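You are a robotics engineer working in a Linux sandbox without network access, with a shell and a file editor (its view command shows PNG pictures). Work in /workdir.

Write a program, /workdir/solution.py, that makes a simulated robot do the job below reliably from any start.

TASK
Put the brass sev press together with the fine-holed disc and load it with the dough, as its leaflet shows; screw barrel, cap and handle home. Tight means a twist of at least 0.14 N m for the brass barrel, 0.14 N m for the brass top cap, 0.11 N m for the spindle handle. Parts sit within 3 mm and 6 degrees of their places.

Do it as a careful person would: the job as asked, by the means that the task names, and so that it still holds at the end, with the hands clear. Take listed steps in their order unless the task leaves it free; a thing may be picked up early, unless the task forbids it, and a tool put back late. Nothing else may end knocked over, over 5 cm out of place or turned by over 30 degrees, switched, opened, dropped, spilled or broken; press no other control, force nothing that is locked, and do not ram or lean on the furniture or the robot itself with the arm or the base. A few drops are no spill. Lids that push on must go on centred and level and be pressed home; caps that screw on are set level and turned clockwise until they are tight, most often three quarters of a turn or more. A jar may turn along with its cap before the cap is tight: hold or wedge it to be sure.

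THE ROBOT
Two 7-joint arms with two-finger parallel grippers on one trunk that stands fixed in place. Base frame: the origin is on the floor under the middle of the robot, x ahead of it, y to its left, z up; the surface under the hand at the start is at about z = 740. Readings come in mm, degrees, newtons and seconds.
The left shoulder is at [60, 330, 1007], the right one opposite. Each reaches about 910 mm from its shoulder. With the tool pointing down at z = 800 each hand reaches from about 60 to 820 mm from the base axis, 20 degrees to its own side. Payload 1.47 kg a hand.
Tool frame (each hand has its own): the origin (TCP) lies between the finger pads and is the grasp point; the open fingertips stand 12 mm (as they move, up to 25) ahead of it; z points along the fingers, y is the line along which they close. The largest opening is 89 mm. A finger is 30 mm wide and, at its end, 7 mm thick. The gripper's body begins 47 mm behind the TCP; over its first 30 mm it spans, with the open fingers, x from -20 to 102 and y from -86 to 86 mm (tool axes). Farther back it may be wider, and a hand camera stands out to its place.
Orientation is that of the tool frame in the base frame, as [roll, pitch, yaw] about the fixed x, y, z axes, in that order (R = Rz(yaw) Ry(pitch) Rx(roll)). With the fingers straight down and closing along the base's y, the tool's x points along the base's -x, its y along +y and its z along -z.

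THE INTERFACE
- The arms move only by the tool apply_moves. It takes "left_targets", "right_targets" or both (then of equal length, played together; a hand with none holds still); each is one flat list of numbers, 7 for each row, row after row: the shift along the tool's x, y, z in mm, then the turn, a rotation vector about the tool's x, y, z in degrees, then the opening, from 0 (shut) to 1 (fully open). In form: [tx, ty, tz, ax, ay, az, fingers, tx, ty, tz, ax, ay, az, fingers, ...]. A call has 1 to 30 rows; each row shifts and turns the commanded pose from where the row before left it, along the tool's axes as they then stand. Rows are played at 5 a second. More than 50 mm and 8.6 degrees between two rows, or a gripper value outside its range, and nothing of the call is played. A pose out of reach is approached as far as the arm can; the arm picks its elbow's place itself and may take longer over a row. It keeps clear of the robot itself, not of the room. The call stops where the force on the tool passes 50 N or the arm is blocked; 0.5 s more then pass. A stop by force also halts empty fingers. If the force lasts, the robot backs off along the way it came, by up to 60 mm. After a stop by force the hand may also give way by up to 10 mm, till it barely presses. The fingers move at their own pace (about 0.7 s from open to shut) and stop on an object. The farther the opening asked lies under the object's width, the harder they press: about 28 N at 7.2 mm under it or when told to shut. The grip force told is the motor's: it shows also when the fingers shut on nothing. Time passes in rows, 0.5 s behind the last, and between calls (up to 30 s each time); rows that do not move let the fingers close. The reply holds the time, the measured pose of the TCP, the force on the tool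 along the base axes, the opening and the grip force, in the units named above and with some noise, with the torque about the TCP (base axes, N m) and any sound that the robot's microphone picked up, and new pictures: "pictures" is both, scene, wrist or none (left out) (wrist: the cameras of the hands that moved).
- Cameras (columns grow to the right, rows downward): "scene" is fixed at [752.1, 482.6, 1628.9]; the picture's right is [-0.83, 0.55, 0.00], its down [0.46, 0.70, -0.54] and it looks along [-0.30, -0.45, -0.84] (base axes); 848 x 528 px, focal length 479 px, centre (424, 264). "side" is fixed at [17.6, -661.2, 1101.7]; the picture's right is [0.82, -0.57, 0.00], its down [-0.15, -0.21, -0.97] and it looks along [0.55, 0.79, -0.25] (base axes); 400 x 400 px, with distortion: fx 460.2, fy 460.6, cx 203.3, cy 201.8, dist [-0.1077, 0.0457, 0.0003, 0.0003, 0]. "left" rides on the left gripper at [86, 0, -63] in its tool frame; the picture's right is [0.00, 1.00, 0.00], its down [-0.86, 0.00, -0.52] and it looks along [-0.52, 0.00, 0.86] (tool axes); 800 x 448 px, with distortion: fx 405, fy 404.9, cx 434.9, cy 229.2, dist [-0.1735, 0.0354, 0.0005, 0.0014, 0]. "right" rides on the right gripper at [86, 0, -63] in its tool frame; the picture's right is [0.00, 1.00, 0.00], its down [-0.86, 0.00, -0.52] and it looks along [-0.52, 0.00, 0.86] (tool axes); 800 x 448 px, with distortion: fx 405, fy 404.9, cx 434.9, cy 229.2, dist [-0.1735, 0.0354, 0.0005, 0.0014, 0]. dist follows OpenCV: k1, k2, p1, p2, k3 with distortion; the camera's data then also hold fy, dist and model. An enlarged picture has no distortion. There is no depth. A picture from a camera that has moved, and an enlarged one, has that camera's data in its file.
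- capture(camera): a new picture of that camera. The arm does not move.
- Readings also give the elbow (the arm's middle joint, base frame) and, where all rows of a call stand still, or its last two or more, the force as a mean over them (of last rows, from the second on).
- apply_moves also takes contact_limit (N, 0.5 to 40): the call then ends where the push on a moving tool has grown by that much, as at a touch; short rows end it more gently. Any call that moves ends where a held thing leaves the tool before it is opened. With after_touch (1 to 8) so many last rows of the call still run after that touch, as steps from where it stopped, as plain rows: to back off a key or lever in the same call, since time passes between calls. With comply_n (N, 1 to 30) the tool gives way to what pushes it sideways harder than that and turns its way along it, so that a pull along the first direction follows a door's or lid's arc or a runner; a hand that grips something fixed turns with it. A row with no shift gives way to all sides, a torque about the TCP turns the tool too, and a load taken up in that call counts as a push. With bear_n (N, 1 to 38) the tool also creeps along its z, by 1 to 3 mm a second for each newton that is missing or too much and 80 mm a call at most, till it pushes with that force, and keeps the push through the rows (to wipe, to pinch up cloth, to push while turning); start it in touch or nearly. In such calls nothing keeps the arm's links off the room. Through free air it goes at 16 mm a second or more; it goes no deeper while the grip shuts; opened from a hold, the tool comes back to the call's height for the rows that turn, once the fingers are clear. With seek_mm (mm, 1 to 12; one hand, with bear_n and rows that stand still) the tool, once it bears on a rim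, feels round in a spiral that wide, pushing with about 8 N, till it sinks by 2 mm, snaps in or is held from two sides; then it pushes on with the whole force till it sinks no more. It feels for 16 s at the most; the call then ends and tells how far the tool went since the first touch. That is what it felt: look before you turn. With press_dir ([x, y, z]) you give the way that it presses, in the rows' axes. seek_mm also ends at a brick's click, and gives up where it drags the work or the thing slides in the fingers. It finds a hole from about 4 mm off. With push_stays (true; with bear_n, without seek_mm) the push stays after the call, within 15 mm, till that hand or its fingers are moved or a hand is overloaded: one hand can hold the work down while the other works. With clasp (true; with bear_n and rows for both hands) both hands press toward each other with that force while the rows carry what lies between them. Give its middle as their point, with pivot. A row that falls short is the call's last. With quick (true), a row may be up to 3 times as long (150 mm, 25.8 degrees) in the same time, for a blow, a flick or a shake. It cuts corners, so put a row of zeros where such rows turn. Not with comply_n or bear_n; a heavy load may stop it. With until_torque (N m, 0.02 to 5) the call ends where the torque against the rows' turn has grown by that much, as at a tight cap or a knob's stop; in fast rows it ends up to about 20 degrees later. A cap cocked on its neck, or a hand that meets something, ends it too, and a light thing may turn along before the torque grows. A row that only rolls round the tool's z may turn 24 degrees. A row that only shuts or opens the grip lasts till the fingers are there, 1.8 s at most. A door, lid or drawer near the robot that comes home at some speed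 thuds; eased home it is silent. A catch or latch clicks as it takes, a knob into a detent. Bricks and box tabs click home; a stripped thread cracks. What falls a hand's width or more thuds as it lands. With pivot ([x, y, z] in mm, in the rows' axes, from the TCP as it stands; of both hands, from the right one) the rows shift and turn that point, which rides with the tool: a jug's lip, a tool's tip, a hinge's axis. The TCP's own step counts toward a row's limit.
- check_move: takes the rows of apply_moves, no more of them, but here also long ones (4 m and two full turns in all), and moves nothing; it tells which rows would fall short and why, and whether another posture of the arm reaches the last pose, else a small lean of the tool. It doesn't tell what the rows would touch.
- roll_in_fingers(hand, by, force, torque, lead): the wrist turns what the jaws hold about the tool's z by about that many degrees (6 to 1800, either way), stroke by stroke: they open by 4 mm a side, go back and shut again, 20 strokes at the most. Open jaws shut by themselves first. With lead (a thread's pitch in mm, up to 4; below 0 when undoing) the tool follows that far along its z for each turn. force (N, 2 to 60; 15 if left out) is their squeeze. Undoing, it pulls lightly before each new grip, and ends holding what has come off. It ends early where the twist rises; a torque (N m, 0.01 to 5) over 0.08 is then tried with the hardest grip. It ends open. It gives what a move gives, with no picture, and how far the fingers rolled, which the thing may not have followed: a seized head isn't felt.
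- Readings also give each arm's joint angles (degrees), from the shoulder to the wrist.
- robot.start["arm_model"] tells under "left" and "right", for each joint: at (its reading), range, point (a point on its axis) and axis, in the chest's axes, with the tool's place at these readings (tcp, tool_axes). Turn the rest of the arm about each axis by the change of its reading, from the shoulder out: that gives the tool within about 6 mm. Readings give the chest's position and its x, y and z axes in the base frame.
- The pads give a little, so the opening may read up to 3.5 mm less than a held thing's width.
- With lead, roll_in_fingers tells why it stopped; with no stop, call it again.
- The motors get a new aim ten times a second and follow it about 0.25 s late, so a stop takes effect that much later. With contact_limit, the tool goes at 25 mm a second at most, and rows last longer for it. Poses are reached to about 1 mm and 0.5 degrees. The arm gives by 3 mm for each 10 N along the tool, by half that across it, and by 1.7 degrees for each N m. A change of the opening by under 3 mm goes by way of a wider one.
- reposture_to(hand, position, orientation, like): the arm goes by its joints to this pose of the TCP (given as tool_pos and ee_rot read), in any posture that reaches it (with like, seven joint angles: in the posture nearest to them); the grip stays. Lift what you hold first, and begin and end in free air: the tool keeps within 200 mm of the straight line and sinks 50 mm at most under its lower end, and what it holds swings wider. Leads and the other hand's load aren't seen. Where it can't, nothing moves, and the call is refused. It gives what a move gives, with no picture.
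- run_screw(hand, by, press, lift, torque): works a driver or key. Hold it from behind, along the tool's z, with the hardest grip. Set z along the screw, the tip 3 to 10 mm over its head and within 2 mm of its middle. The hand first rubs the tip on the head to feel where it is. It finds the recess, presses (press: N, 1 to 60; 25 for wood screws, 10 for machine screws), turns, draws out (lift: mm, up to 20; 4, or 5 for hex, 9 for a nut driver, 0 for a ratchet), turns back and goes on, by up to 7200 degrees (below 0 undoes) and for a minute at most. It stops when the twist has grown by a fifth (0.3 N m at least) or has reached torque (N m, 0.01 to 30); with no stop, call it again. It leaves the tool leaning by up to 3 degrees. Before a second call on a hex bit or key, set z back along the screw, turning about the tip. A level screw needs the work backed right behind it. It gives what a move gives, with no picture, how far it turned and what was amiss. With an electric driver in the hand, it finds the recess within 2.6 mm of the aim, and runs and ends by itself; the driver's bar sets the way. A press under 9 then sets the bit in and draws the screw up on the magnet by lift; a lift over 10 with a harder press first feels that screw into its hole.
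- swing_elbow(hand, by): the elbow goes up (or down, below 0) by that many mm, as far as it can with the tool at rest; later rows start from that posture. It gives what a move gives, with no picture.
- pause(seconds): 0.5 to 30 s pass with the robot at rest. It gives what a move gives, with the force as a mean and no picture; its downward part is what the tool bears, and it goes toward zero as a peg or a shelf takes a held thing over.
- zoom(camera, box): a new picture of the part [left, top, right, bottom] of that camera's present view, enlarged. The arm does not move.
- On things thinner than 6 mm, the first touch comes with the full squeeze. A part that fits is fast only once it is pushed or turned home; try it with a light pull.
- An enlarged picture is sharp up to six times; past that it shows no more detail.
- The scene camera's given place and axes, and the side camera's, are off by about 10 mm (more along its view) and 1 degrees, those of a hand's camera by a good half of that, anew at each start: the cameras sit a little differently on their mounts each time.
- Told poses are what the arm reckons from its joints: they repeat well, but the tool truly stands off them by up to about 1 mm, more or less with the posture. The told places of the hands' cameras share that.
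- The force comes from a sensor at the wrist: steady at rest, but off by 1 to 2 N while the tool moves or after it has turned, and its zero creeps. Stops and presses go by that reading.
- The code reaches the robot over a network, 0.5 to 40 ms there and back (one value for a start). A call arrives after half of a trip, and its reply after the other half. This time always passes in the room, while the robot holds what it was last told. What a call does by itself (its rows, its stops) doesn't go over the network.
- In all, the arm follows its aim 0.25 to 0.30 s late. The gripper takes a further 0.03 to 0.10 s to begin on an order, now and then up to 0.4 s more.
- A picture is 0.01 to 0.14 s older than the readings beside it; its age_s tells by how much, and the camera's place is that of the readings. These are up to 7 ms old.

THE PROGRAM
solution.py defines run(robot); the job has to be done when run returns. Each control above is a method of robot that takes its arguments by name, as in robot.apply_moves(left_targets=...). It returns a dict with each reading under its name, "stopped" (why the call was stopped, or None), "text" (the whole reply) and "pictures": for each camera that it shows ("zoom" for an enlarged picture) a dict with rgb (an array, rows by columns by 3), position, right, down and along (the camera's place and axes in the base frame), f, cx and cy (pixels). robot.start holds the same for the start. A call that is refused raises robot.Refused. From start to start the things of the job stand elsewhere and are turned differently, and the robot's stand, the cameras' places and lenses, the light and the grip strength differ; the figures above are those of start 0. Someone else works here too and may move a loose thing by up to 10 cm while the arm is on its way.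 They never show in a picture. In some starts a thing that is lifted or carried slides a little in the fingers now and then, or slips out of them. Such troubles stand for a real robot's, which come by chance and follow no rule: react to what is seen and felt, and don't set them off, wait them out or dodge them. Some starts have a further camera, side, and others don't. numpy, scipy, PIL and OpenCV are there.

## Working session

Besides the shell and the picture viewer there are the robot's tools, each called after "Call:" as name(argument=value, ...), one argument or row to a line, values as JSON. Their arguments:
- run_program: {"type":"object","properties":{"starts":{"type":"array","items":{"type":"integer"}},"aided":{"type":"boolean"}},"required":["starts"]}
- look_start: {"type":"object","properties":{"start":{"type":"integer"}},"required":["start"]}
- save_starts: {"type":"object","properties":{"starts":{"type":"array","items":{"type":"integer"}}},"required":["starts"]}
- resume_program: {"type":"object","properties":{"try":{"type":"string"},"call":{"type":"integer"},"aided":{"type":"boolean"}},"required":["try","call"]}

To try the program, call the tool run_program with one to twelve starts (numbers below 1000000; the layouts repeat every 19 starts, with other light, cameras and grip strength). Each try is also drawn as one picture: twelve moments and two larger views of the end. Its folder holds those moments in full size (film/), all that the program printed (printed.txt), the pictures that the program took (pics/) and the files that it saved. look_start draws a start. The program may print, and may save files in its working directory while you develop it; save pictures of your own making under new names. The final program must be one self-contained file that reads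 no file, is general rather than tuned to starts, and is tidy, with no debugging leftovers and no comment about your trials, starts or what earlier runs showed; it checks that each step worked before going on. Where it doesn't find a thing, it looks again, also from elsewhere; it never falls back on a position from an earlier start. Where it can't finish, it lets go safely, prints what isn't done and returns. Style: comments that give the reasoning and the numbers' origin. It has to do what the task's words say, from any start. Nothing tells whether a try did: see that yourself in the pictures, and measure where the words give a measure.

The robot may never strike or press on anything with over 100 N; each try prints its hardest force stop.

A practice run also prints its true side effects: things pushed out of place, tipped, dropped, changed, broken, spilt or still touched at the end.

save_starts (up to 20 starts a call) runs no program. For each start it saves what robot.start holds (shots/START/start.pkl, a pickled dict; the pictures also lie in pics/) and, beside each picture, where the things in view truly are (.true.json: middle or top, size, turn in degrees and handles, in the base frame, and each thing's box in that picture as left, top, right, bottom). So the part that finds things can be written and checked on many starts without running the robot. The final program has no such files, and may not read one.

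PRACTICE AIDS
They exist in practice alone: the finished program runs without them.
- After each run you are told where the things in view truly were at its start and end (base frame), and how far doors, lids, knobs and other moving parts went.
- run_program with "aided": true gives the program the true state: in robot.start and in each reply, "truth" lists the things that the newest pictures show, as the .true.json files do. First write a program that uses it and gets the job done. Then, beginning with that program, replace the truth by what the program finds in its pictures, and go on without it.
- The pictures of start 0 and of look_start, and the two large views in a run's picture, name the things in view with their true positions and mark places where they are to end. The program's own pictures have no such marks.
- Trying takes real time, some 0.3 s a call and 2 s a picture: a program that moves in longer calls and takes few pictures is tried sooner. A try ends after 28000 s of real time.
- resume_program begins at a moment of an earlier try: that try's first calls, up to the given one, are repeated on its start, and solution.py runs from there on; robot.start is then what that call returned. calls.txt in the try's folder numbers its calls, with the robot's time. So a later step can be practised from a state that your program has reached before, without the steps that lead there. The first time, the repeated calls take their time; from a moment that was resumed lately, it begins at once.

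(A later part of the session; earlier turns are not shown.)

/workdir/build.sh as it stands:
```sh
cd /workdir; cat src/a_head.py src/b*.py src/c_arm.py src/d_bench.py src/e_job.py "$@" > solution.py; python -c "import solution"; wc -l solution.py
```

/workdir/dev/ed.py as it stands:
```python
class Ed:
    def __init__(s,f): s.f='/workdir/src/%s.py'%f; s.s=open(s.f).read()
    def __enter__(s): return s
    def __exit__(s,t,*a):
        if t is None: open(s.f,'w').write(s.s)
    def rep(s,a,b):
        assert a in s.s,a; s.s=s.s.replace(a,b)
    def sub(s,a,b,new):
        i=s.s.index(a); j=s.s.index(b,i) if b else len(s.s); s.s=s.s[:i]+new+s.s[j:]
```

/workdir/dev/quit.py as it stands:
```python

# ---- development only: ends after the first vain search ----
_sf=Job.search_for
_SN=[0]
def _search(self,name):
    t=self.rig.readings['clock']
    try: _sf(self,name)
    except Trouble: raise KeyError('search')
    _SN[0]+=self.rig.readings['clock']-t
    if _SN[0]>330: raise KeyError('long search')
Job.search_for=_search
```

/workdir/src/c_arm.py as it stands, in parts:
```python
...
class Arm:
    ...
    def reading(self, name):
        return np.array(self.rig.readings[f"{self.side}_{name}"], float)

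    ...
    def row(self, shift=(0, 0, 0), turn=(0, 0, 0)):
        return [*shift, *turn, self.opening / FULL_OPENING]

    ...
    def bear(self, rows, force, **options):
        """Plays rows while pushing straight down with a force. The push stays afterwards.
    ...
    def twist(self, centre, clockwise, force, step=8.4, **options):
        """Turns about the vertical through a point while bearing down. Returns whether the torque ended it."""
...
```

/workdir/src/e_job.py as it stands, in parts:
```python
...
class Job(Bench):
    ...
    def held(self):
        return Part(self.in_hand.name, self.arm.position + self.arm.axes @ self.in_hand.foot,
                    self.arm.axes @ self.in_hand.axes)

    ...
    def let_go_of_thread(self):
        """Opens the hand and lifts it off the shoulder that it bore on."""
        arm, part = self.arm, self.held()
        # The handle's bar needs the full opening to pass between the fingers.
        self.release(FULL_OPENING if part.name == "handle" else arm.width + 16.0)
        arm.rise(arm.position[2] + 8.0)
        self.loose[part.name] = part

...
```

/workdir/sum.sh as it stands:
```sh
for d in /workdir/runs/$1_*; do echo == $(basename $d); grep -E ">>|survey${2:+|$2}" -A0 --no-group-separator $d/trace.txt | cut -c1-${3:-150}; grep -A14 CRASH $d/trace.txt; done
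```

Call:
run_program(
  starts=[160,161,162,163,164,165,166,167,168,169,170,171],
  aided=true,
)

```text
start 160: the program ran to its end; ended at 618 s after 432 calls; force stops 0; side effects: none; picture: runs/043_start160/film.png
truly, at the start (base frame, mm): brass foot ring middle [472.0, 95.0, 775.0], turned 142.0 degrees; fine-holed disc middle [485.0, 350.0, 763.0], turned -90.0 degrees; gram dough roll middle [348.0, -153.0, 780.0], turned -141.0 degrees; brass piston middle [474.0, -65.0, 762.0], turned 125.0 degrees; brass barrel middle [605.0, 228.0, 797.0], turned 99.0 degrees; brass top cap middle [579.0, -56.0, 763.0], turned -19.0 degrees; spindle handle middle [535.0, -160.0, 802.0], turned -90.0 degrees; slotted disc middle [440.0, 260.0, 763.0], turned -90.0 degrees; blue board middle [465.0, 100.0, 760.0], turned -90.0 degrees; star disc middle [395.0, 350.0, 763.0], turned -90.0 degrees
truly, at the end (base frame, mm): brass foot ring middle [458.0, 98.0, 775.0], turned 82.0 degrees; fine-holed disc middle [458.0, 98.0, 773.0], turned -155.0 degrees; gram dough roll middle [457.0, 96.0, 804.0], turned 169.0 degrees; brass piston middle [458.0, 98.0, 847.0], turned 72.0 degrees; brass barrel middle [458.0, 98.0, 822.0], turned 40.0 degrees; brass top cap middle [458.0, 98.0, 871.0], turned -84.0 degrees; spindle handle middle [458.0, 98.0, 914.0], turned -95.0 degrees; star disc middle [395.0, 350.0, 763.0], turned -90.0 degrees; slotted disc middle [440.0, 260.0, 763.0], turned -90.0 degrees; saffron napkin middle [533.0, -412.0, 760.0], its own corners [[623.0, -337.0, 741.0], [514.0, -367.0, 741.0], [464.0, -400.0, 741.0], [584.0, -479.0, 744.0]], 23% lying open

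start 161: the program ran to its end; ended at 644 s after 442 calls; force stops 0; side effects: none; picture: runs/043_start161/film.png
truly, at the start (base frame, mm): brass foot ring middle [536.0, -29.0, 775.0], turned 165.0 degrees; fine-holed disc middle [523.0, 240.0, 763.0], turned -90.0 degrees; gram dough roll middle [528.0, -263.0, 780.0], turned -72.0 degrees; brass piston middle [375.0, -56.0, 762.0], turned 6.0 degrees; brass barrel middle [608.0, 250.0, 797.0], turned 30.0 degrees; brass top cap middle [669.0, -71.0, 763.0], turned 178.0 degrees; spindle handle middle [574.0, -269.0, 802.0], turned -90.0 degrees; slotted disc middle [478.0, 150.0, 763.0], turned -90.0 degrees; star disc middle [433.0, 240.0, 763.0], turned -90.0 degrees; blue board middle [503.0, -10.0, 760.0], turned -90.0 degrees; saffron napkin middle [583.0, -512.0, 760.0], its own corners [[673.0, -437.0, 741.0], [564.0, -467.0, 741.0], [514.0, -500.0, 741.0], [634.0, -579.0, 744.0]], 23% lying open
truly, at the end (base frame, mm): brass foot ring middle [536.0, -20.0, 775.0], turned 152.0 degrees; fine-holed disc middle [536.0, -20.0, 773.0], turned -102.0 degrees; gram dough roll middle [537.0, -21.0, 804.0], turned -83.0 degrees; brass piston middle [536.0, -20.0, 847.0], turned -18.0 degrees; brass barrel middle [536.0, -20.0, 822.0], turned 17.0 degrees; brass top cap middle [536.0, -20.0, 871.0], turned 167.0 degrees; spindle handle middle [536.0, -20.0, 914.0], turned -98.0 degrees; star disc middle [433.0, 240.0, 763.0], turned -90.0 degrees; slotted disc middle [478.0, 150.0, 763.0], turned -90.0 degrees; saffron napkin middle [583.0, -512.0, 760.0], its own corners [[673.0, -437.0, 741.0], [564.0, -467.0, 741.0], [514.0, -500.0, 741.0], [634.0, -579.0, 744.0]],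 23% lying open

start 162: the program ran to its end; ended at 673 s after 465 calls; force stops 0; side effects: none; picture: runs/043_start162/film.png
truly, at the start (base frame, mm): brass foot ring middle [468.0, 118.0, 775.0], turned -45.0 degrees; fine-holed disc middle [418.0, 357.0, 763.0], turned -88.0 degrees; gram dough roll middle [423.0, -4.0, 780.0], turned 151.0 degrees; brass piston middle [245.0, -10.0, 762.0], turned 10.0 degrees; brass barrel middle [343.0, 67.0, 797.0], turned 34.0 degrees; brass top cap middle [463.0, 291.0, 763.0], turned 94.0 degrees; spindle handle middle [481.0, -151.0, 802.0], turned -88.0 degrees; slotted disc middle [375.0, 266.0, 763.0], turned -88.0 degrees; blue board middle [404.0, 107.0, 760.0], turned -88.0 degrees; star disc middle [328.0, 355.0, 763.0], turned -88.0 degrees; saffron napkin middle [483.0, -412.0, 760.0], its own corners [[573.0, -337.0, 741.0], [464.0, -367.0, 741.0], [414.0, -400.0, 741.0], [534.0, -479.0, 744.0]], 23% lying open
truly, at the end (base frame, mm): brass foot ring middle [460.0, 128.0, 775.0], turned -39.0 degrees; fine-holed disc middle [461.0, 128.0, 773.0], turned -134.0 degrees; gram dough roll middle [460.0, 128.0, 804.0], turned 149.0 degrees; brass piston middle [461.0, 128.0, 847.0], turned 16.0 degrees; brass barrel middle [460.0, 128.0, 822.0], turned 38.0 degrees; brass top cap middle [460.0, 128.0, 871.0], turned 88.0 degrees; spindle handle middle [460.0, 128.0, 914.0], turned -93.0 degrees; star disc middle [328.0, 355.0, 763.0], turned -88.0 degrees; saffron napkin middle [483.0, -412.0, 760.0], its own corners [[573.0, -337.0, 741.0], [464.0, -367.0, 741.0], [414.0, -400.0, 741.0], [534.0, -479.0, 744.0]], 23% lying open; slotted disc middle [375.0, 266.0, 763.0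], turned -88.0 degrees; blue board middle [405.0, 107.0, 760.0], turned -88.0 degrees

start 163: the program ran to its end; ended at 663 s after 440 calls; force stops 0; side effects: none; picture: runs/043_start163/film.png
truly, at the start (base frame, mm): brass foot ring middle [462.0, 67.0, 775.0], turned -143.0 degrees; fine-holed disc middle [485.0, 300.0, 763.0], turned -90.0 degrees; gram dough roll middle [613.0, -212.0, 780.0], turned -87.0 degrees; brass piston middle [619.0, -87.0, 762.0], turned -25.0 degrees; brass barrel middle [582.0, 249.0, 797.0], turned 132.0 degrees; brass top cap middle [361.0, 117.0, 763.0], turned 147.0 degrees; spindle handle middle [535.0, -210.0, 802.0], turned -90.0 degrees; slotted disc middle [440.0, 210.0, 763.0], turned -90.0 degrees; star disc middle [395.0, 300.0, 763.0], turned -90.0 degrees; blue board middle [465.0, 50.0, 760.0], turned -90.0 degrees
truly, at the end (base frame, mm): brass foot ring middle [453.0, 72.0, 775.0], turned -142.0 degrees; fine-holed disc middle [454.0, 72.0, 773.0], turned -137.0 degrees; gram dough roll middle [455.0, 71.0, 804.0], turned -87.0 degrees; brass piston middle [453.0, 72.0, 847.0], turned -36.0 degrees; brass barrel middle [453.0, 72.0, 822.0], turned 129.0 degrees; brass top cap middle [453.0, 72.0, 871.0], turned 172.0 degrees; spindle handle middle [453.0, 72.0, 914.0], turned -92.0 degrees; star disc middle [395.0, 300.0, 763.0], turned -90.0 degrees; slotted disc middle [440.0, 210.0, 763.0], turned -90.0 degrees; saffron napkin middle [533.0, -462.0, 760.0], its own corners [[623.0, -387.0, 741.0], [514.0, -417.0, 741.0], [464.0, -450.0, 741.0], [584.0, -529.0, 744.0]], 23% lying open

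start 164: the program ran to its end; ended at 647 s after 434 calls; force stops 0; side effects: none; picture: runs/043_start164/film.png
truly, at the start (base frame, mm): brass foot ring middle [510.0, 162.0, 775.0], turned 13.0 degrees; fine-holed disc middle [529.0, 407.0, 763.0], turned -89.0 degrees; gram dough roll middle [388.0, 81.0, 780.0], turned 143.0 degrees; brass piston middle [416.0, 188.0, 762.0], turned -34.0 degrees; brass barrel middle [609.0, 334.0, 797.0], turned 67.0 degrees; brass top cap middle [517.0, -21.0, 763.0], turned -10.0 degrees; spindle handle middle [586.0, -102.0, 802.0], turned -89.0 degrees; slotted disc middle [485.0, 317.0, 763.0], turned -89.0 degrees; star disc middle [439.0, 406.0, 763.0], turned -89.0 degrees; blue board middle [512.0, 157.0, 760.0], turned -89.0 degrees; saffron napkin middle [583.0, -362.0, 760.0], its own corners [[673.0, -287.0, 741.0], [564.0, -317.0, 741.0], [514.0, -350.0, 741.0], [634.0, -429.0, 744.0]], 23% lying open
truly, at the end (base frame, mm): brass foot ring middle [503.0, 172.0, 775.0], turned 9.0 degrees; fine-holed disc middle [502.0, 171.0, 773.0], turned -131.0 degrees; gram dough roll middle [502.0, 171.0, 804.0], turned 129.0 degrees; brass piston middle [504.0, 172.0, 847.0], turned -11.0 degrees; brass barrel middle [503.0, 172.0, 822.0], turned 62.0 degrees; brass top cap middle [503.0, 172.0, 871.0], turned -11.0 degrees; spindle handle middle [503.0, 172.0, 914.0], turned -96.0 degrees; star disc middle [439.0, 406.0, 763.0], turned -89.0 degrees; slotted disc middle [486.0, 317.0, 763.0], turned -89.0 degrees; saffron napkin middle [583.0, -362.0, 760.0], its own corners [[673.0, -287.0, 741.0], [564.0, -317.0, 741.0], [514.0, -350.0, 741.0], [634.0, -429.0, 744.0]], 23%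 lying open; blue board middle [513.0, 158.0, 760.0], turned -89.0 degrees

start 165: the program ran to its end; ended at 639 s after 435 calls; force stops 0; side effects: none; picture: runs/043_start165/film.png
truly, at the start (base frame, mm): brass foot ring middle [441.0, 110.0, 775.0], turned -151.0 degrees; fine-holed disc middle [418.0, 366.0, 763.0], turned -89.0 degrees; gram dough roll middle [260.0, 200.0, 780.0], turned -60.0 degrees; brass piston middle [340.0, -187.0, 762.0], turned -20.0 degrees; brass barrel middle [516.0, 361.0, 797.0], turned -132.0 degrees; brass top cap middle [521.0, -46.0, 763.0], turned -87.0 degrees; spindle handle middle [476.0, -143.0, 802.0], turned -89.0 degrees; blue board middle [402.0, 116.0, 760.0], turned -89.0 degrees; star disc middle [328.0, 365.0, 763.0], turned -89.0 degrees; slotted disc middle [375.0, 275.0, 763.0], turned -89.0 degrees; sev press leaflet middle [749.0, 246.0, 873.0], turned -75.0 degrees
truly, at the end (base frame, mm): brass foot ring middle [435.0, 115.0, 775.0], turned -152.0 degrees; fine-holed disc middle [434.0, 115.0, 773.0], turned -154.0 degrees; gram dough roll middle [436.0, 113.0, 804.0], turned -65.0 degrees; brass piston middle [435.0, 115.0, 847.0], turned -23.0 degrees; brass barrel middle [435.0, 115.0, 822.0], turned -137.0 degrees; brass top cap middle [435.0, 115.0, 871.0], turned -97.0 degrees; spindle handle middle [435.0, 115.0, 914.0], turned -84.0 degrees; star disc middle [328.0, 365.0, 763.0], turned -89.0 degrees; slotted disc middle [375.0, 275.0, 763.0], turned -89.0 degrees; saffron napkin middle [483.0, -412.0, 760.0], its own corners [[573.0, -338.0, 741.0], [464.0, -367.0, 741.0], [414.0, -400.0, 741.0], [533.0, -479.0, 744.0]], 23% lying open; blue board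 middle [403.0, 116.0, 760.0], turned -89.0 degrees

start 166: the program ran to its end; ended at 657 s after 449 calls; force stops 0; side effects: none; picture: runs/043_start166/film.png
truly, at the start (base frame, mm): brass foot ring middle [465.0, 11.0, 775.0], turned -76.0 degrees; fine-holed disc middle [423.0, 249.0, 763.0], turned -90.0 degrees; gram dough roll middle [574.0, -94.0, 780.0], turned -76.0 degrees; brass piston middle [284.0, -260.0, 762.0], turned 100.0 degrees; brass barrel middle [471.0, 124.0, 797.0], turned -16.0 degrees; brass top cap middle [329.0, 36.0, 763.0], turned -19.0 degrees; spindle handle middle [478.0, -260.0, 802.0], turned -90.0 degrees; slotted disc middle [379.0, 159.0, 763.0], turned -90.0 degrees; star disc middle [333.0, 249.0, 763.0], turned -90.0 degrees; blue board middle [405.0, -1.0, 760.0], turned -90.0 degrees
truly, at the end (base frame, mm): brass foot ring middle [456.0, 18.0, 775.0], turned -76.0 degrees; fine-holed disc middle [457.0, 19.0, 773.0], turned -94.0 degrees; gram dough roll middle [457.0, 19.0, 804.0], turned -102.0 degrees; brass piston middle [457.0, 19.0, 847.0], turned 90.0 degrees; brass barrel middle [456.0, 18.0, 822.0], turned -13.0 degrees; brass top cap middle [456.0, 18.0, 871.0], turned -21.0 degrees; spindle handle middle [456.0, 18.0, 914.0], turned -91.0 degrees; star disc middle [333.0, 249.0, 763.0], turned -90.0 degrees; saffron napkin middle [483.0, -512.0, 760.0], its own corners [[573.0, -438.0, 741.0], [464.0, -467.0, 741.0], [414.0, -500.0, 741.0], [533.0, -579.0, 744.0]], 23% lying open; slotted disc middle [379.0, 159.0, 763.0], turned -90.0 degrees

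start 167: the program ran to its end; ended at 628 s after 437 calls; force stops 0; side effects: none; picture: runs/043_start167/film.png
truly, at the start (base frame, mm): brass foot ring middle [516.0, -16.0, 775.0], turned -118.0 degrees; fine-holed disc middle [533.0, 224.0, 763.0], turned -91.0 degrees; gram dough roll middle [373.0, -104.0, 780.0], turned 144.0 degrees; brass piston middle [400.0, -253.0, 762.0], turned 17.0 degrees; brass barrel middle [419.0, 87.0, 797.0], turned -93.0 degrees; brass top cap middle [635.0, -143.0, 763.0], turned 96.0 degrees; spindle handle middle [571.0, -287.0, 802.0], turned -91.0 degrees; slotted disc middle [486.0, 135.0, 763.0], turned -91.0 degrees; star disc middle [443.0, 226.0, 763.0], turned -91.0 degrees; blue board middle [507.0, -26.0, 760.0], turned -91.0 degrees; sev press leaflet middle [808.0, 237.0, 873.0], turned -89.0 degrees
truly, at the end (base frame, mm): brass foot ring middle [514.0, -11.0, 775.0], turned -121.0 degrees; fine-holed disc middle [513.0, -10.0, 773.0], turned -100.0 degrees; gram dough roll middle [515.0, -11.0, 804.0], turned 133.0 degrees; brass piston middle [514.0, -11.0, 847.0], turned 20.0 degrees; brass barrel middle [514.0, -11.0, 822.0], turned -102.0 degrees; brass top cap middle [514.0, -11.0, 871.0], turned 92.0 degrees; spindle handle middle [514.0, -11.0, 914.0], turned -97.0 degrees; star disc middle [443.0, 226.0, 763.0], turned -91.0 degrees; slotted disc middle [486.0, 135.0, 763.0], turned -91.0 degrees; saffron napkin middle [583.0, -512.0, 760.0], its own corners [[673.0, -437.0, 741.0], [564.0, -467.0, 741.0], [514.0, -500.0, 741.0], [634.0, -579.0, 744.0]], 23% lying open

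start 168: the program ran to its end; ended at 659 s after 442 calls; force stops 0; side effects: none; picture: runs/043_start168/film.png
truly, at the start (base frame, mm): brass foot ring middle [597.0, 48.0, 775.0], turned -135.0 degrees; fine-holed disc middle [585.0, 323.0, 763.0], turned -91.0 degrees; gram dough roll middle [400.0, -149.0, 780.0], turned 165.0 degrees; brass piston middle [602.0, -110.0, 762.0], turned 123.0 degrees; brass barrel middle [616.0, 184.0, 797.0], turned -34.0 degrees; brass top cap middle [385.0, 0.0, 761.0], turned 98.0 degrees; spindle handle middle [630.0, -187.0, 802.0], turned -91.0 degrees; slotted disc middle [539.0, 234.0, 763.0], turned -91.0 degrees; star disc middle [495.0, 324.0, 763.0], turned -91.0 degrees; blue board middle [563.0, 74.0, 760.0], turned -91.0 degrees
truly, at the end (base frame, mm): brass foot ring middle [601.0, 56.0, 775.0], turned -140.0 degrees; fine-holed disc middle [601.0, 57.0, 773.0], turned -100.0 degrees; gram dough roll middle [601.0, 57.0, 804.0], turned 148.0 degrees; brass piston middle [601.0, 56.0, 847.0], turned 121.0 degrees; brass barrel middle [601.0, 56.0, 822.0], turned -42.0 degrees; brass top cap middle [601.0, 56.0, 871.0], turned 85.0 degrees; spindle handle middle [601.0, 56.0, 914.0], turned -93.0 degrees; star disc middle [495.0, 324.0, 763.0], turned -91.0 degrees; slotted disc middle [539.0, 234.0, 763.0], turned -91.0 degrees; saffron napkin middle [633.0, -412.0, 760.0], its own corners [[723.0, -337.0, 741.0], [614.0, -367.0, 741.0], [564.0, -400.0, 741.0], [684.0, -479.0, 744.0]], 23% lying open

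start 169: the program ran to its end; ended at 642 s after 441 calls; force stops 0; side effects: none; picture: runs/043_start169/film.png
truly, at the start (base frame, mm): brass foot ring middle [458.0, 177.0, 775.0], turned -56.0 degrees; fine-holed disc middle [434.0, 409.0, 763.0], turned -90.0 degrees; gram dough roll middle [310.0, 296.0, 780.0], turned -51.0 degrees; brass piston middle [258.0, 82.0, 762.0], turned -137.0 degrees; brass barrel middle [553.0, 134.0, 797.0], turned 24.0 degrees; brass top cap middle [380.0, -172.0, 760.0], turned 73.0 degrees; spindle handle middle [484.0, -100.0, 802.0], turned -90.0 degrees; star disc middle [344.0, 409.0, 763.0], turned -90.0 degrees; slotted disc middle [389.0, 319.0, 763.0], turned -90.0 degrees; blue board middle [414.0, 159.0, 760.0], turned -90.0 degrees
truly, at the end (base frame, mm): brass foot ring middle [451.0, 182.0, 775.0], turned -48.0 degrees; fine-holed disc middle [450.0, 182.0, 773.0], turned 163.0 degrees; gram dough roll middle [450.0, 180.0, 804.0], turned -53.0 degrees; brass piston middle [451.0, 182.0, 847.0], turned -125.0 degrees; brass barrel middle [451.0, 182.0, 822.0], turned 32.0 degrees; brass top cap middle [451.0, 182.0, 871.0], turned 79.0 degrees; spindle handle middle [451.0, 182.0, 914.0], turned -85.0 degrees; star disc middle [344.0, 409.0, 763.0], turned -90.0 degrees; slotted disc middle [389.0, 319.0, 763.0], turned -90.0 degrees; saffron napkin middle [483.0, -362.0, 760.0], its own corners [[573.0, -288.0, 741.0], [464.0, -317.0, 741.0], [414.0, -350.0, 741.0], [533.0, -429.0, 744.0]], 23% lying open; blue board middle [414.0, 160.0, 760.0], turned -90.0 degrees

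start 170: the program ran to its end; ended at 621 s after 413 calls; force stops 0; side effects: none; picture: runs/043_start170/film.png
truly, at the start (base frame, mm): brass foot ring middle [509.0, 52.0, 775.0], turned 132.0 degrees; fine-holed disc middle [471.0, 311.0, 763.0], turned -90.0 degrees; gram dough roll middle [345.0, 72.0, 780.0], turned 68.0 degrees; brass piston middle [305.0, -8.0, 762.0], turned -112.0 degrees; brass barrel middle [336.0, 174.0, 797.0], turned 6.0 degrees; brass top cap middle [411.0, -58.0, 763.0], turned 62.0 degrees; spindle handle middle [521.0, -199.0, 802.0], turned -90.0 degrees; slotted disc middle [426.0, 221.0, 763.0], turned -90.0 degrees; star disc middle [381.0, 311.0, 763.0], turned -90.0 degrees; blue board middle [451.0, 61.0, 760.0], turned -90.0 degrees
truly, at the end (base frame, mm): brass foot ring middle [507.0, 54.0, 775.0], turned 125.0 degrees; fine-holed disc middle [506.0, 54.0, 773.0], turned -91.0 degrees; gram dough roll middle [507.0, 55.0, 804.0], turned 58.0 degrees; brass piston middle [506.0, 54.0, 847.0], turned -124.0 degrees; brass barrel middle [507.0, 54.0, 822.0], turned -4.0 degrees; brass top cap middle [507.0, 54.0, 871.0], turned 57.0 degrees; spindle handle middle [507.0, 54.0, 914.0], turned -95.0 degrees; star disc middle [381.0, 311.0, 763.0], turned -90.0 degrees; slotted disc middle [426.0, 221.0, 763.0], turned -90.0 degrees; saffron napkin middle [533.0, -462.0, 760.0], its own corners [[623.0, -387.0, 741.0], [514.0, -417.0, 741.0], [464.0, -450.0, 741.0], [584.0, -529.0, 744.0]], 23% lying open

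start 171: the program ran to its end; ended at 638 s after 425 calls; force stops 0; side effects: none; picture: runs/043_start171/film.png
truly, at the start (base frame, mm): brass foot ring middle [433.0, 91.0, 775.0], turned -90.0 degrees; fine-holed disc middle [423.0, 341.0, 763.0], turned -90.0 degrees; gram dough roll middle [552.0, -224.0, 780.0], turned -80.0 degrees; brass piston middle [413.0, -219.0, 762.0], turned 158.0 degrees; brass barrel middle [521.0, 180.0, 797.0], turned -164.0 degrees; brass top cap middle [516.0, -68.0, 763.0], turned -21.0 degrees; spindle handle middle [473.0, -169.0, 802.0], turned -90.0 degrees; slotted disc middle [378.0, 251.0, 763.0], turned -90.0 degrees; star disc middle [333.0, 341.0, 763.0], turned -90.0 degrees; blue board middle [403.0, 91.0, 760.0], turned -90.0 degrees; sev press leaflet middle [722.0, 302.0, 873.0], turned -81.0 degrees; saffron napkin middle [483.0, -412.0, 760.0], its own corners [[573.0, -337.0, 741.0], [464.0, -367.0, 741.0], [414.0, -400.0, 741.0], [534.0, -479.0, 744.0]], 23% lying open
truly, at the end (base frame, mm): brass foot ring middle [430.0, 95.0, 775.0], turned -92.0 degrees; fine-holed disc middle [430.0, 95.0, 773.0], turned -138.0 degrees; gram dough roll middle [429.0, 97.0, 804.0], turned -99.0 degrees; brass piston middle [430.0, 95.0, 847.0], turned 146.0 degrees; brass barrel middle [430.0, 95.0, 822.0], turned -171.0 degrees; brass top cap middle [430.0, 95.0, 871.0], turned -27.0 degrees; spindle handle middle [430.0, 95.0, 914.0], turned -85.0 degrees; star disc middle [333.0, 342.0, 763.0], turned -90.0 degrees; saffron napkin middle [483.0, -412.0, 760.0], its own corners [[573.0, -337.0, 741.0], [464.0, -367.0, 741.0], [414.0, -400.0, 741.0], [534.0, -479.0, 744.0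]], 23% lying open; slotted disc middle [378.0, 252.0, 763.0], turned -90.0 degrees; sev press leaflet middle [722.0, 302.0, 873.0], turned -81.0 degrees; blue board middle [404.0, 92.0, 760.0], turned -90.0 degrees
```

```bash
cd /workdir; sh sum.sh 043 | grep -vE "is home|survey|cpu|put together" | cut -c1-110
```

```text
== 043_start160
200 290s >> Trouble with the cap: stopped in row 2 (right hand): the held thing left the tool; the commanded p
== 043_start161
93 147s >> Trouble with the barrel: stopped in row 3 (left hand): the held thing left the tool; the commanded 
== 043_start162
95 135s >> Trouble with the barrel: stopped in row 3 (left hand): the held thing left the tool; the commanded 
196 280s >> Trouble with the piston: stopped in row 9 (right hand): the held thing left the tool; the commande
== 043_start163
== 043_start164
== 043_start165
== 043_start166
87 126s >> Trouble with the barrel: stopped in row 4 (left hand): the held thing left the tool; the commanded 
200 305s >> Trouble with the cap: stopped in row 7 (left hand): the held thing left the tool; the commanded po
== 043_start167
88 130s >> Trouble with the barrel: the barrel is no longer between the fingers.
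== 043_start168
== 043_start169
== 043_start170
== 043_start171
```

```bash
cd /workdir; grep -E "twist|is home|rec barrel|close_on" runs/043_start160/trace.txt | sed -n 1,45p | cut -c1-120; grep -h "is home" runs/043_*/trace.txt | awk '{print $5,$10}' | sort | awk '{a[$1]=a[$1]" "$2} END{for(k in a) print k,a[k]}'
```

```text
28 48s   rec barrel[605.2,227.5,748.0] t0 s0.85 e[0.3,-0.4,-2.1]
69 104s close_on left 48.40 [0.3,-0.4,20.3] w37
84 120s   rec barrel[604.3,227.6,749.4] t0 s0.89 e[-0.6,-0.2,-0.7]
87 126s   rec barrel[604.1,227.9,749.8] t0 s0.86 e[-0.7,0.0,-0.3]
90 129s close_on left 49.60 [1.1,0.0,104.7] w58
93 132s   rec barrel[471.7,96.5,799.6] t1 s0.75 e[-0.9,0.3,-1.6]
100 142s twist False [471.1,95.2,880.8] w23 [-3.4,0.9,23.2] 0.04
101 144s twist False [471.5,95.9,880.4] w-36 [-4.1,0.4,24.3] 0.03
102 146s twist False [472.2,95.8,879.8] w-93 [-2.2,-0.4,23.5] 0.00
103 147s twist False [472.6,95.4,879.6] w-129 [-4.3,2.2,25.6] 0.01
108 154s   rec barrel[471.4,97.8,777.5] t0 s0.87 e[-0.6,0.0,-0.6]
111 158s close_on left 50.00 [-0.6,-0.2,104.2] w133
113 161s twist False [472.0,97.6,879.3] w76 [-1.4,0.4,26.9] 0.03
114 163s twist False [471.8,97.5,879.1] w18 [-2.3,0.7,26.9] 0.04
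115 165s twist False [471.8,97.4,878.8] w-40 [-1.9,-0.5,28.2] 0.03
116 166s twist False [472.2,97.4,878.2] w-97 [-2.3,0.5,27.8] 0.01
117 168s twist False [472.1,97.4,878.0] w-129 [-0.5,-0.3,27.3] 0.01
122 175s   rec barrel[469.9,99.3,775.8] t0 s0.86 e[-1.0,0.6,-1.3]
127 180s close_on left 49.60 [-1.0,-0.5,104.3] w134
129 183s twist False [470.8,99.3,878.1] w76 [-1.5,0.1,27.5] 0.04
130 185s twist False [470.9,98.9,877.8] w19 [-0.2,0.3,26.5] 0.03
131 187s twist False [470.7,98.6,877.5] w-40 [-2.9,0.2,27.5] 0.03
132 189s twist True [469.6,98.8,877.2] w-97 [-0.7,1.0,0.9] 0.00
134 192s twist False [469.3,98.9,877.0] w-102 [-6.3,3.3,38.6] 0.22
135 193s twist False [469.2,99.0,877.0] w-107 [-4.2,0.9,37.1] 0.22
139 197s   rec barrel[469.2,99.8,774.5] t0 s0.85 e[-1.0,-0.2,-0.6]
139 197s >> The barrel is home, twisted with 0.24 N m.
151 227s close_on right 39.60 [-0.3,-0.3,48.7] w58
173 256s close_on right 13.60 [0.8,-0.2,38.3] w83
194 283s close_on right 21.20 [-0.0,-0.6,42.4] w65
211 302s close_on right 22.00 [-0.6,0.1,42.5] w131
213 305s twist False [471.2,99.4,903.3] w76 [-7.2,-2.9,25.1] -0.09
214 307s twist False [470.2,99.2,902.8] w20 [-8.6,-0.8,25.1] -0.18
215 309s twist False [469.9,99.7,902.4] w-35 [-8.9,0.0,26.6] -0.23
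216 311s twist False [470.4,100.1,902.3] w-90 [-5.2,3.3,24.2] -0.19
217 312s twist False [470.1,100.2,902.1] w-128 [-2.2,2.5,25.0] -0.14
225 322s close_on right 21.20 [0.3,0.0,42.4] w122
227 326s twist False [467.8,96.1,901.8] w66 [-5.1,-2.6,24.6] -0.09
228 328s twist False [467.4,96.1,901.4] w11 [-7.5,-1.6,26.4] -0.16
229 330s twist False [467.1,96.6,901.1] w-44 [-7.1,-1.0,26.8] -0.19
230 332s twist False [467.3,97.2,900.8] w-100 [-4.0,-0.4,24.4] -0.16
231 333s twist False [467.5,97.2,900.6] w-128 [-1.6,0.4,24.8] -0.11
241 345s close_on right 22.00 [-0.6,-0.1,42.8] w122
243 348s twist False [464.1,94.7,900.3] w66 [-5.9,-4.0,25.0] -0.10
244 350s twist False [464.4,94.8,900.0] w12 [-6.9,-1.5,24.9] -0.18
barrel  0.23 0.24 0.24 0.25 0.25 0.28 0.40 0.43 0.43 0.44 0.45 0.48
cap  0.24 0.25 0.33 0.41 0.43 0.43 0.43 0.43 0.44 0.44 0.44 0.47
handle  0.15 0.16 0.18 0.18 0.19 0.19 0.19 0.20 0.20 0.21 0.25 0.25
```

```bash
cd /workdir; grep -h "handle is home" runs/03[56]_*/trace.txt runs/04[123]_*/trace.txt | awk '{print $10}' | sort | uniq -c | tr '\n' ';'; echo; f=$(grep -l "handle is home, twisted with 0.14" runs/04[123]_*/trace.txt | head -1); echo $f; tail -22 $f | cut -c1-120;  f=$(grep -l "handle is home, twisted with 0.15" runs/04[3]_*/trace.txt | head -1); echo $f; tail -16 $f | cut -c1-120
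```

```text
      1 0.14;      1 0.15;      7 0.16;      7 0.17;     11 0.18;     15 0.19;      6 0.20;      4 0.21;      1 0.22;      1 0.23;      2 0.25;
runs/042_start149/trace.txt
386 544s twist False [597.3,48.1,972.1] w-123 [-1.4,-1.6,9.2] 0.01
389 548s move r [597.0,49.0,978.0] lean1 h-127 elbow1186 [42, 43, -12, 54, 8, 85, 123]
391 551s   rec handle[597.0,48.3,864.7] t0 s0.94 e[0.8,0.5,1.7]
394 554s close_on right 15.80 [0.2,0.2,107.3] w48
396 557s twist False [596.5,48.2,971.8] w-7 [-1.9,-0.8,10.2] 0.03
397 559s twist False [596.3,49.1,971.4] w-62 [-1.3,-1.4,10.2] 0.01
398 561s twist False [596.9,49.5,971.2] w-118 [-0.7,-0.5,10.0] 0.01
401 565s move r [596.0,49.0,977.0] lean1 h-121 elbow1186 [41, 43, -11, 54, 7, 85, 118]
403 567s   rec handle[597.3,48.8,864.3] t0 s0.94 e[1.1,0.9,1.3]
407 572s close_on right 15.80 [-1.1,0.8,107.5] w54
409 575s twist False [597.9,49.2,971.4] w-1 [-0.6,-1.2,8.8] 0.02
410 577s twist False [597.8,48.5,971.2] w-56 [-1.5,-1.5,9.6] 0.01
411 579s twist True [597.3,48.2,971.0] w-112 [-0.6,-0.5,0.3] -0.03
413 582s twist False [597.2,48.3,970.3] w-116 [-3.4,-1.4,13.6] 0.11
414 583s twist False [597.0,48.4,970.2] w-122 [-2.6,-1.9,15.0] 0.14
417 587s move r [597.0,48.0,976.0] lean1 h-126 elbow1192 [42, 42, -12, 57, 8, 83, 123]
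418 587s   rec handle[597.1,48.3,863.7] t0 s0.96 e[0.2,-0.9,1.7]
418 587s >> The handle is home, twisted with 0.14 N m.
420 589s move r [596.0,47.0,1005.0] lean1 h-126 elbow1186 [41, 43, -12, 49, 8, 89, 123]
421 593s move r [359.0,-318.0,1031.0] lean0 h-90 elbow1265 [32, -39, -22, 138, -14, 79, 105]
421 593s >> The press is put together and loaded.
421 593s >> cpu 30
runs/043_start165/trace.txt
412 603s twist False [436.4,114.0,971.7] w-5 [-0.8,-1.4,9.8] 0.02
413 605s twist False [436.1,113.8,971.4] w-61 [0.3,-0.7,9.9] 0.02
414 607s twist False [435.9,114.2,971.1] w-118 [0.7,-1.5,9.7] 0.03
417 611s move r [435.0,114.0,977.0] lean1 h-116 elbow1258 [47, 22, 4, 86, -2, 73, 118]
419 614s   rec handle[436.1,113.8,864.3] t0 s0.92 e[-0.3,0.0,2.3]
422 617s close_on right 15.90 [-0.7,0.2,107.6] w57
424 620s twist True [435.4,114.3,971.6] w46 [-0.7,-0.1,0.1] -0.08
426 623s twist False [435.1,116.1,971.1] w40 [-3.1,-2.1,14.3] 0.06
427 624s twist False [434.7,116.1,971.0] w35 [-2.1,-1.5,13.8] 0.14
430 628s move r [435.0,114.0,978.0] lean1 h41 elbow1259 [29, 23, 26, 88, -11, 71, -34]
431 628s   rec handle[435.3,114.6,864.0] t1 s0.94 e[-0.0,0.1,2.0]
431 628s >> The handle is home, twisted with 0.15 N m.
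433 631s move r [435.0,114.0,1008.0] lean1 h41 elbow1260 [30, 22, 26, 84, -10, 76, -35]
435 639s move r [362.0,-303.0,1030.0] lean0 h-90 elbow1277 [-6, -35, 9, 138, 5, 78, 85]
435 639s >> The press is put together and loaded.
435 639s >> cpu 32
```

```bash
cd /workdir/dev; python - <<'E'
from ed import Ed
with Ed('e_job') as e:
    e.rep("""    def screw_home(self, name):
""",'''    def tighten(self, push):
        """Twists slowly until the twist grows no more, and lets go. Returns how hard it was."""
        arm, torques = self.arm, [-np.inf]
        arm.bear([arm.row()] * 4, push)
        for _ in range(5):
            arm.twist(self.held().middle, 6.0, push, step=1.5)
            torques.append(arm.reading("moment")[2])
            if torques[-1] < torques[-2] + 0.02:
                break
        self.let_go_of_thread()
        return max(torques) - arm.reading("moment")[2]

    def screw_home(self, name):
''')
    e.rep("""            arm.bear([arm.row()] * 4, thread.last_push)
            for _ in range(2):
                arm.twist(self.held().middle, 6.0, thread.last_push, step=1.5)
            loaded = arm.reading("moment")[2]
            self.let_go_of_thread()
            best_twist = max(best_twist, loaded - arm.reading("moment")[2])
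""","""            best_twist = max(best_twist, self.tighten(thread.last_push))
""")
E
cd /workdir; sh build.sh dev/quit.py dev/trace.py
```

```text
1828 solution.py
```

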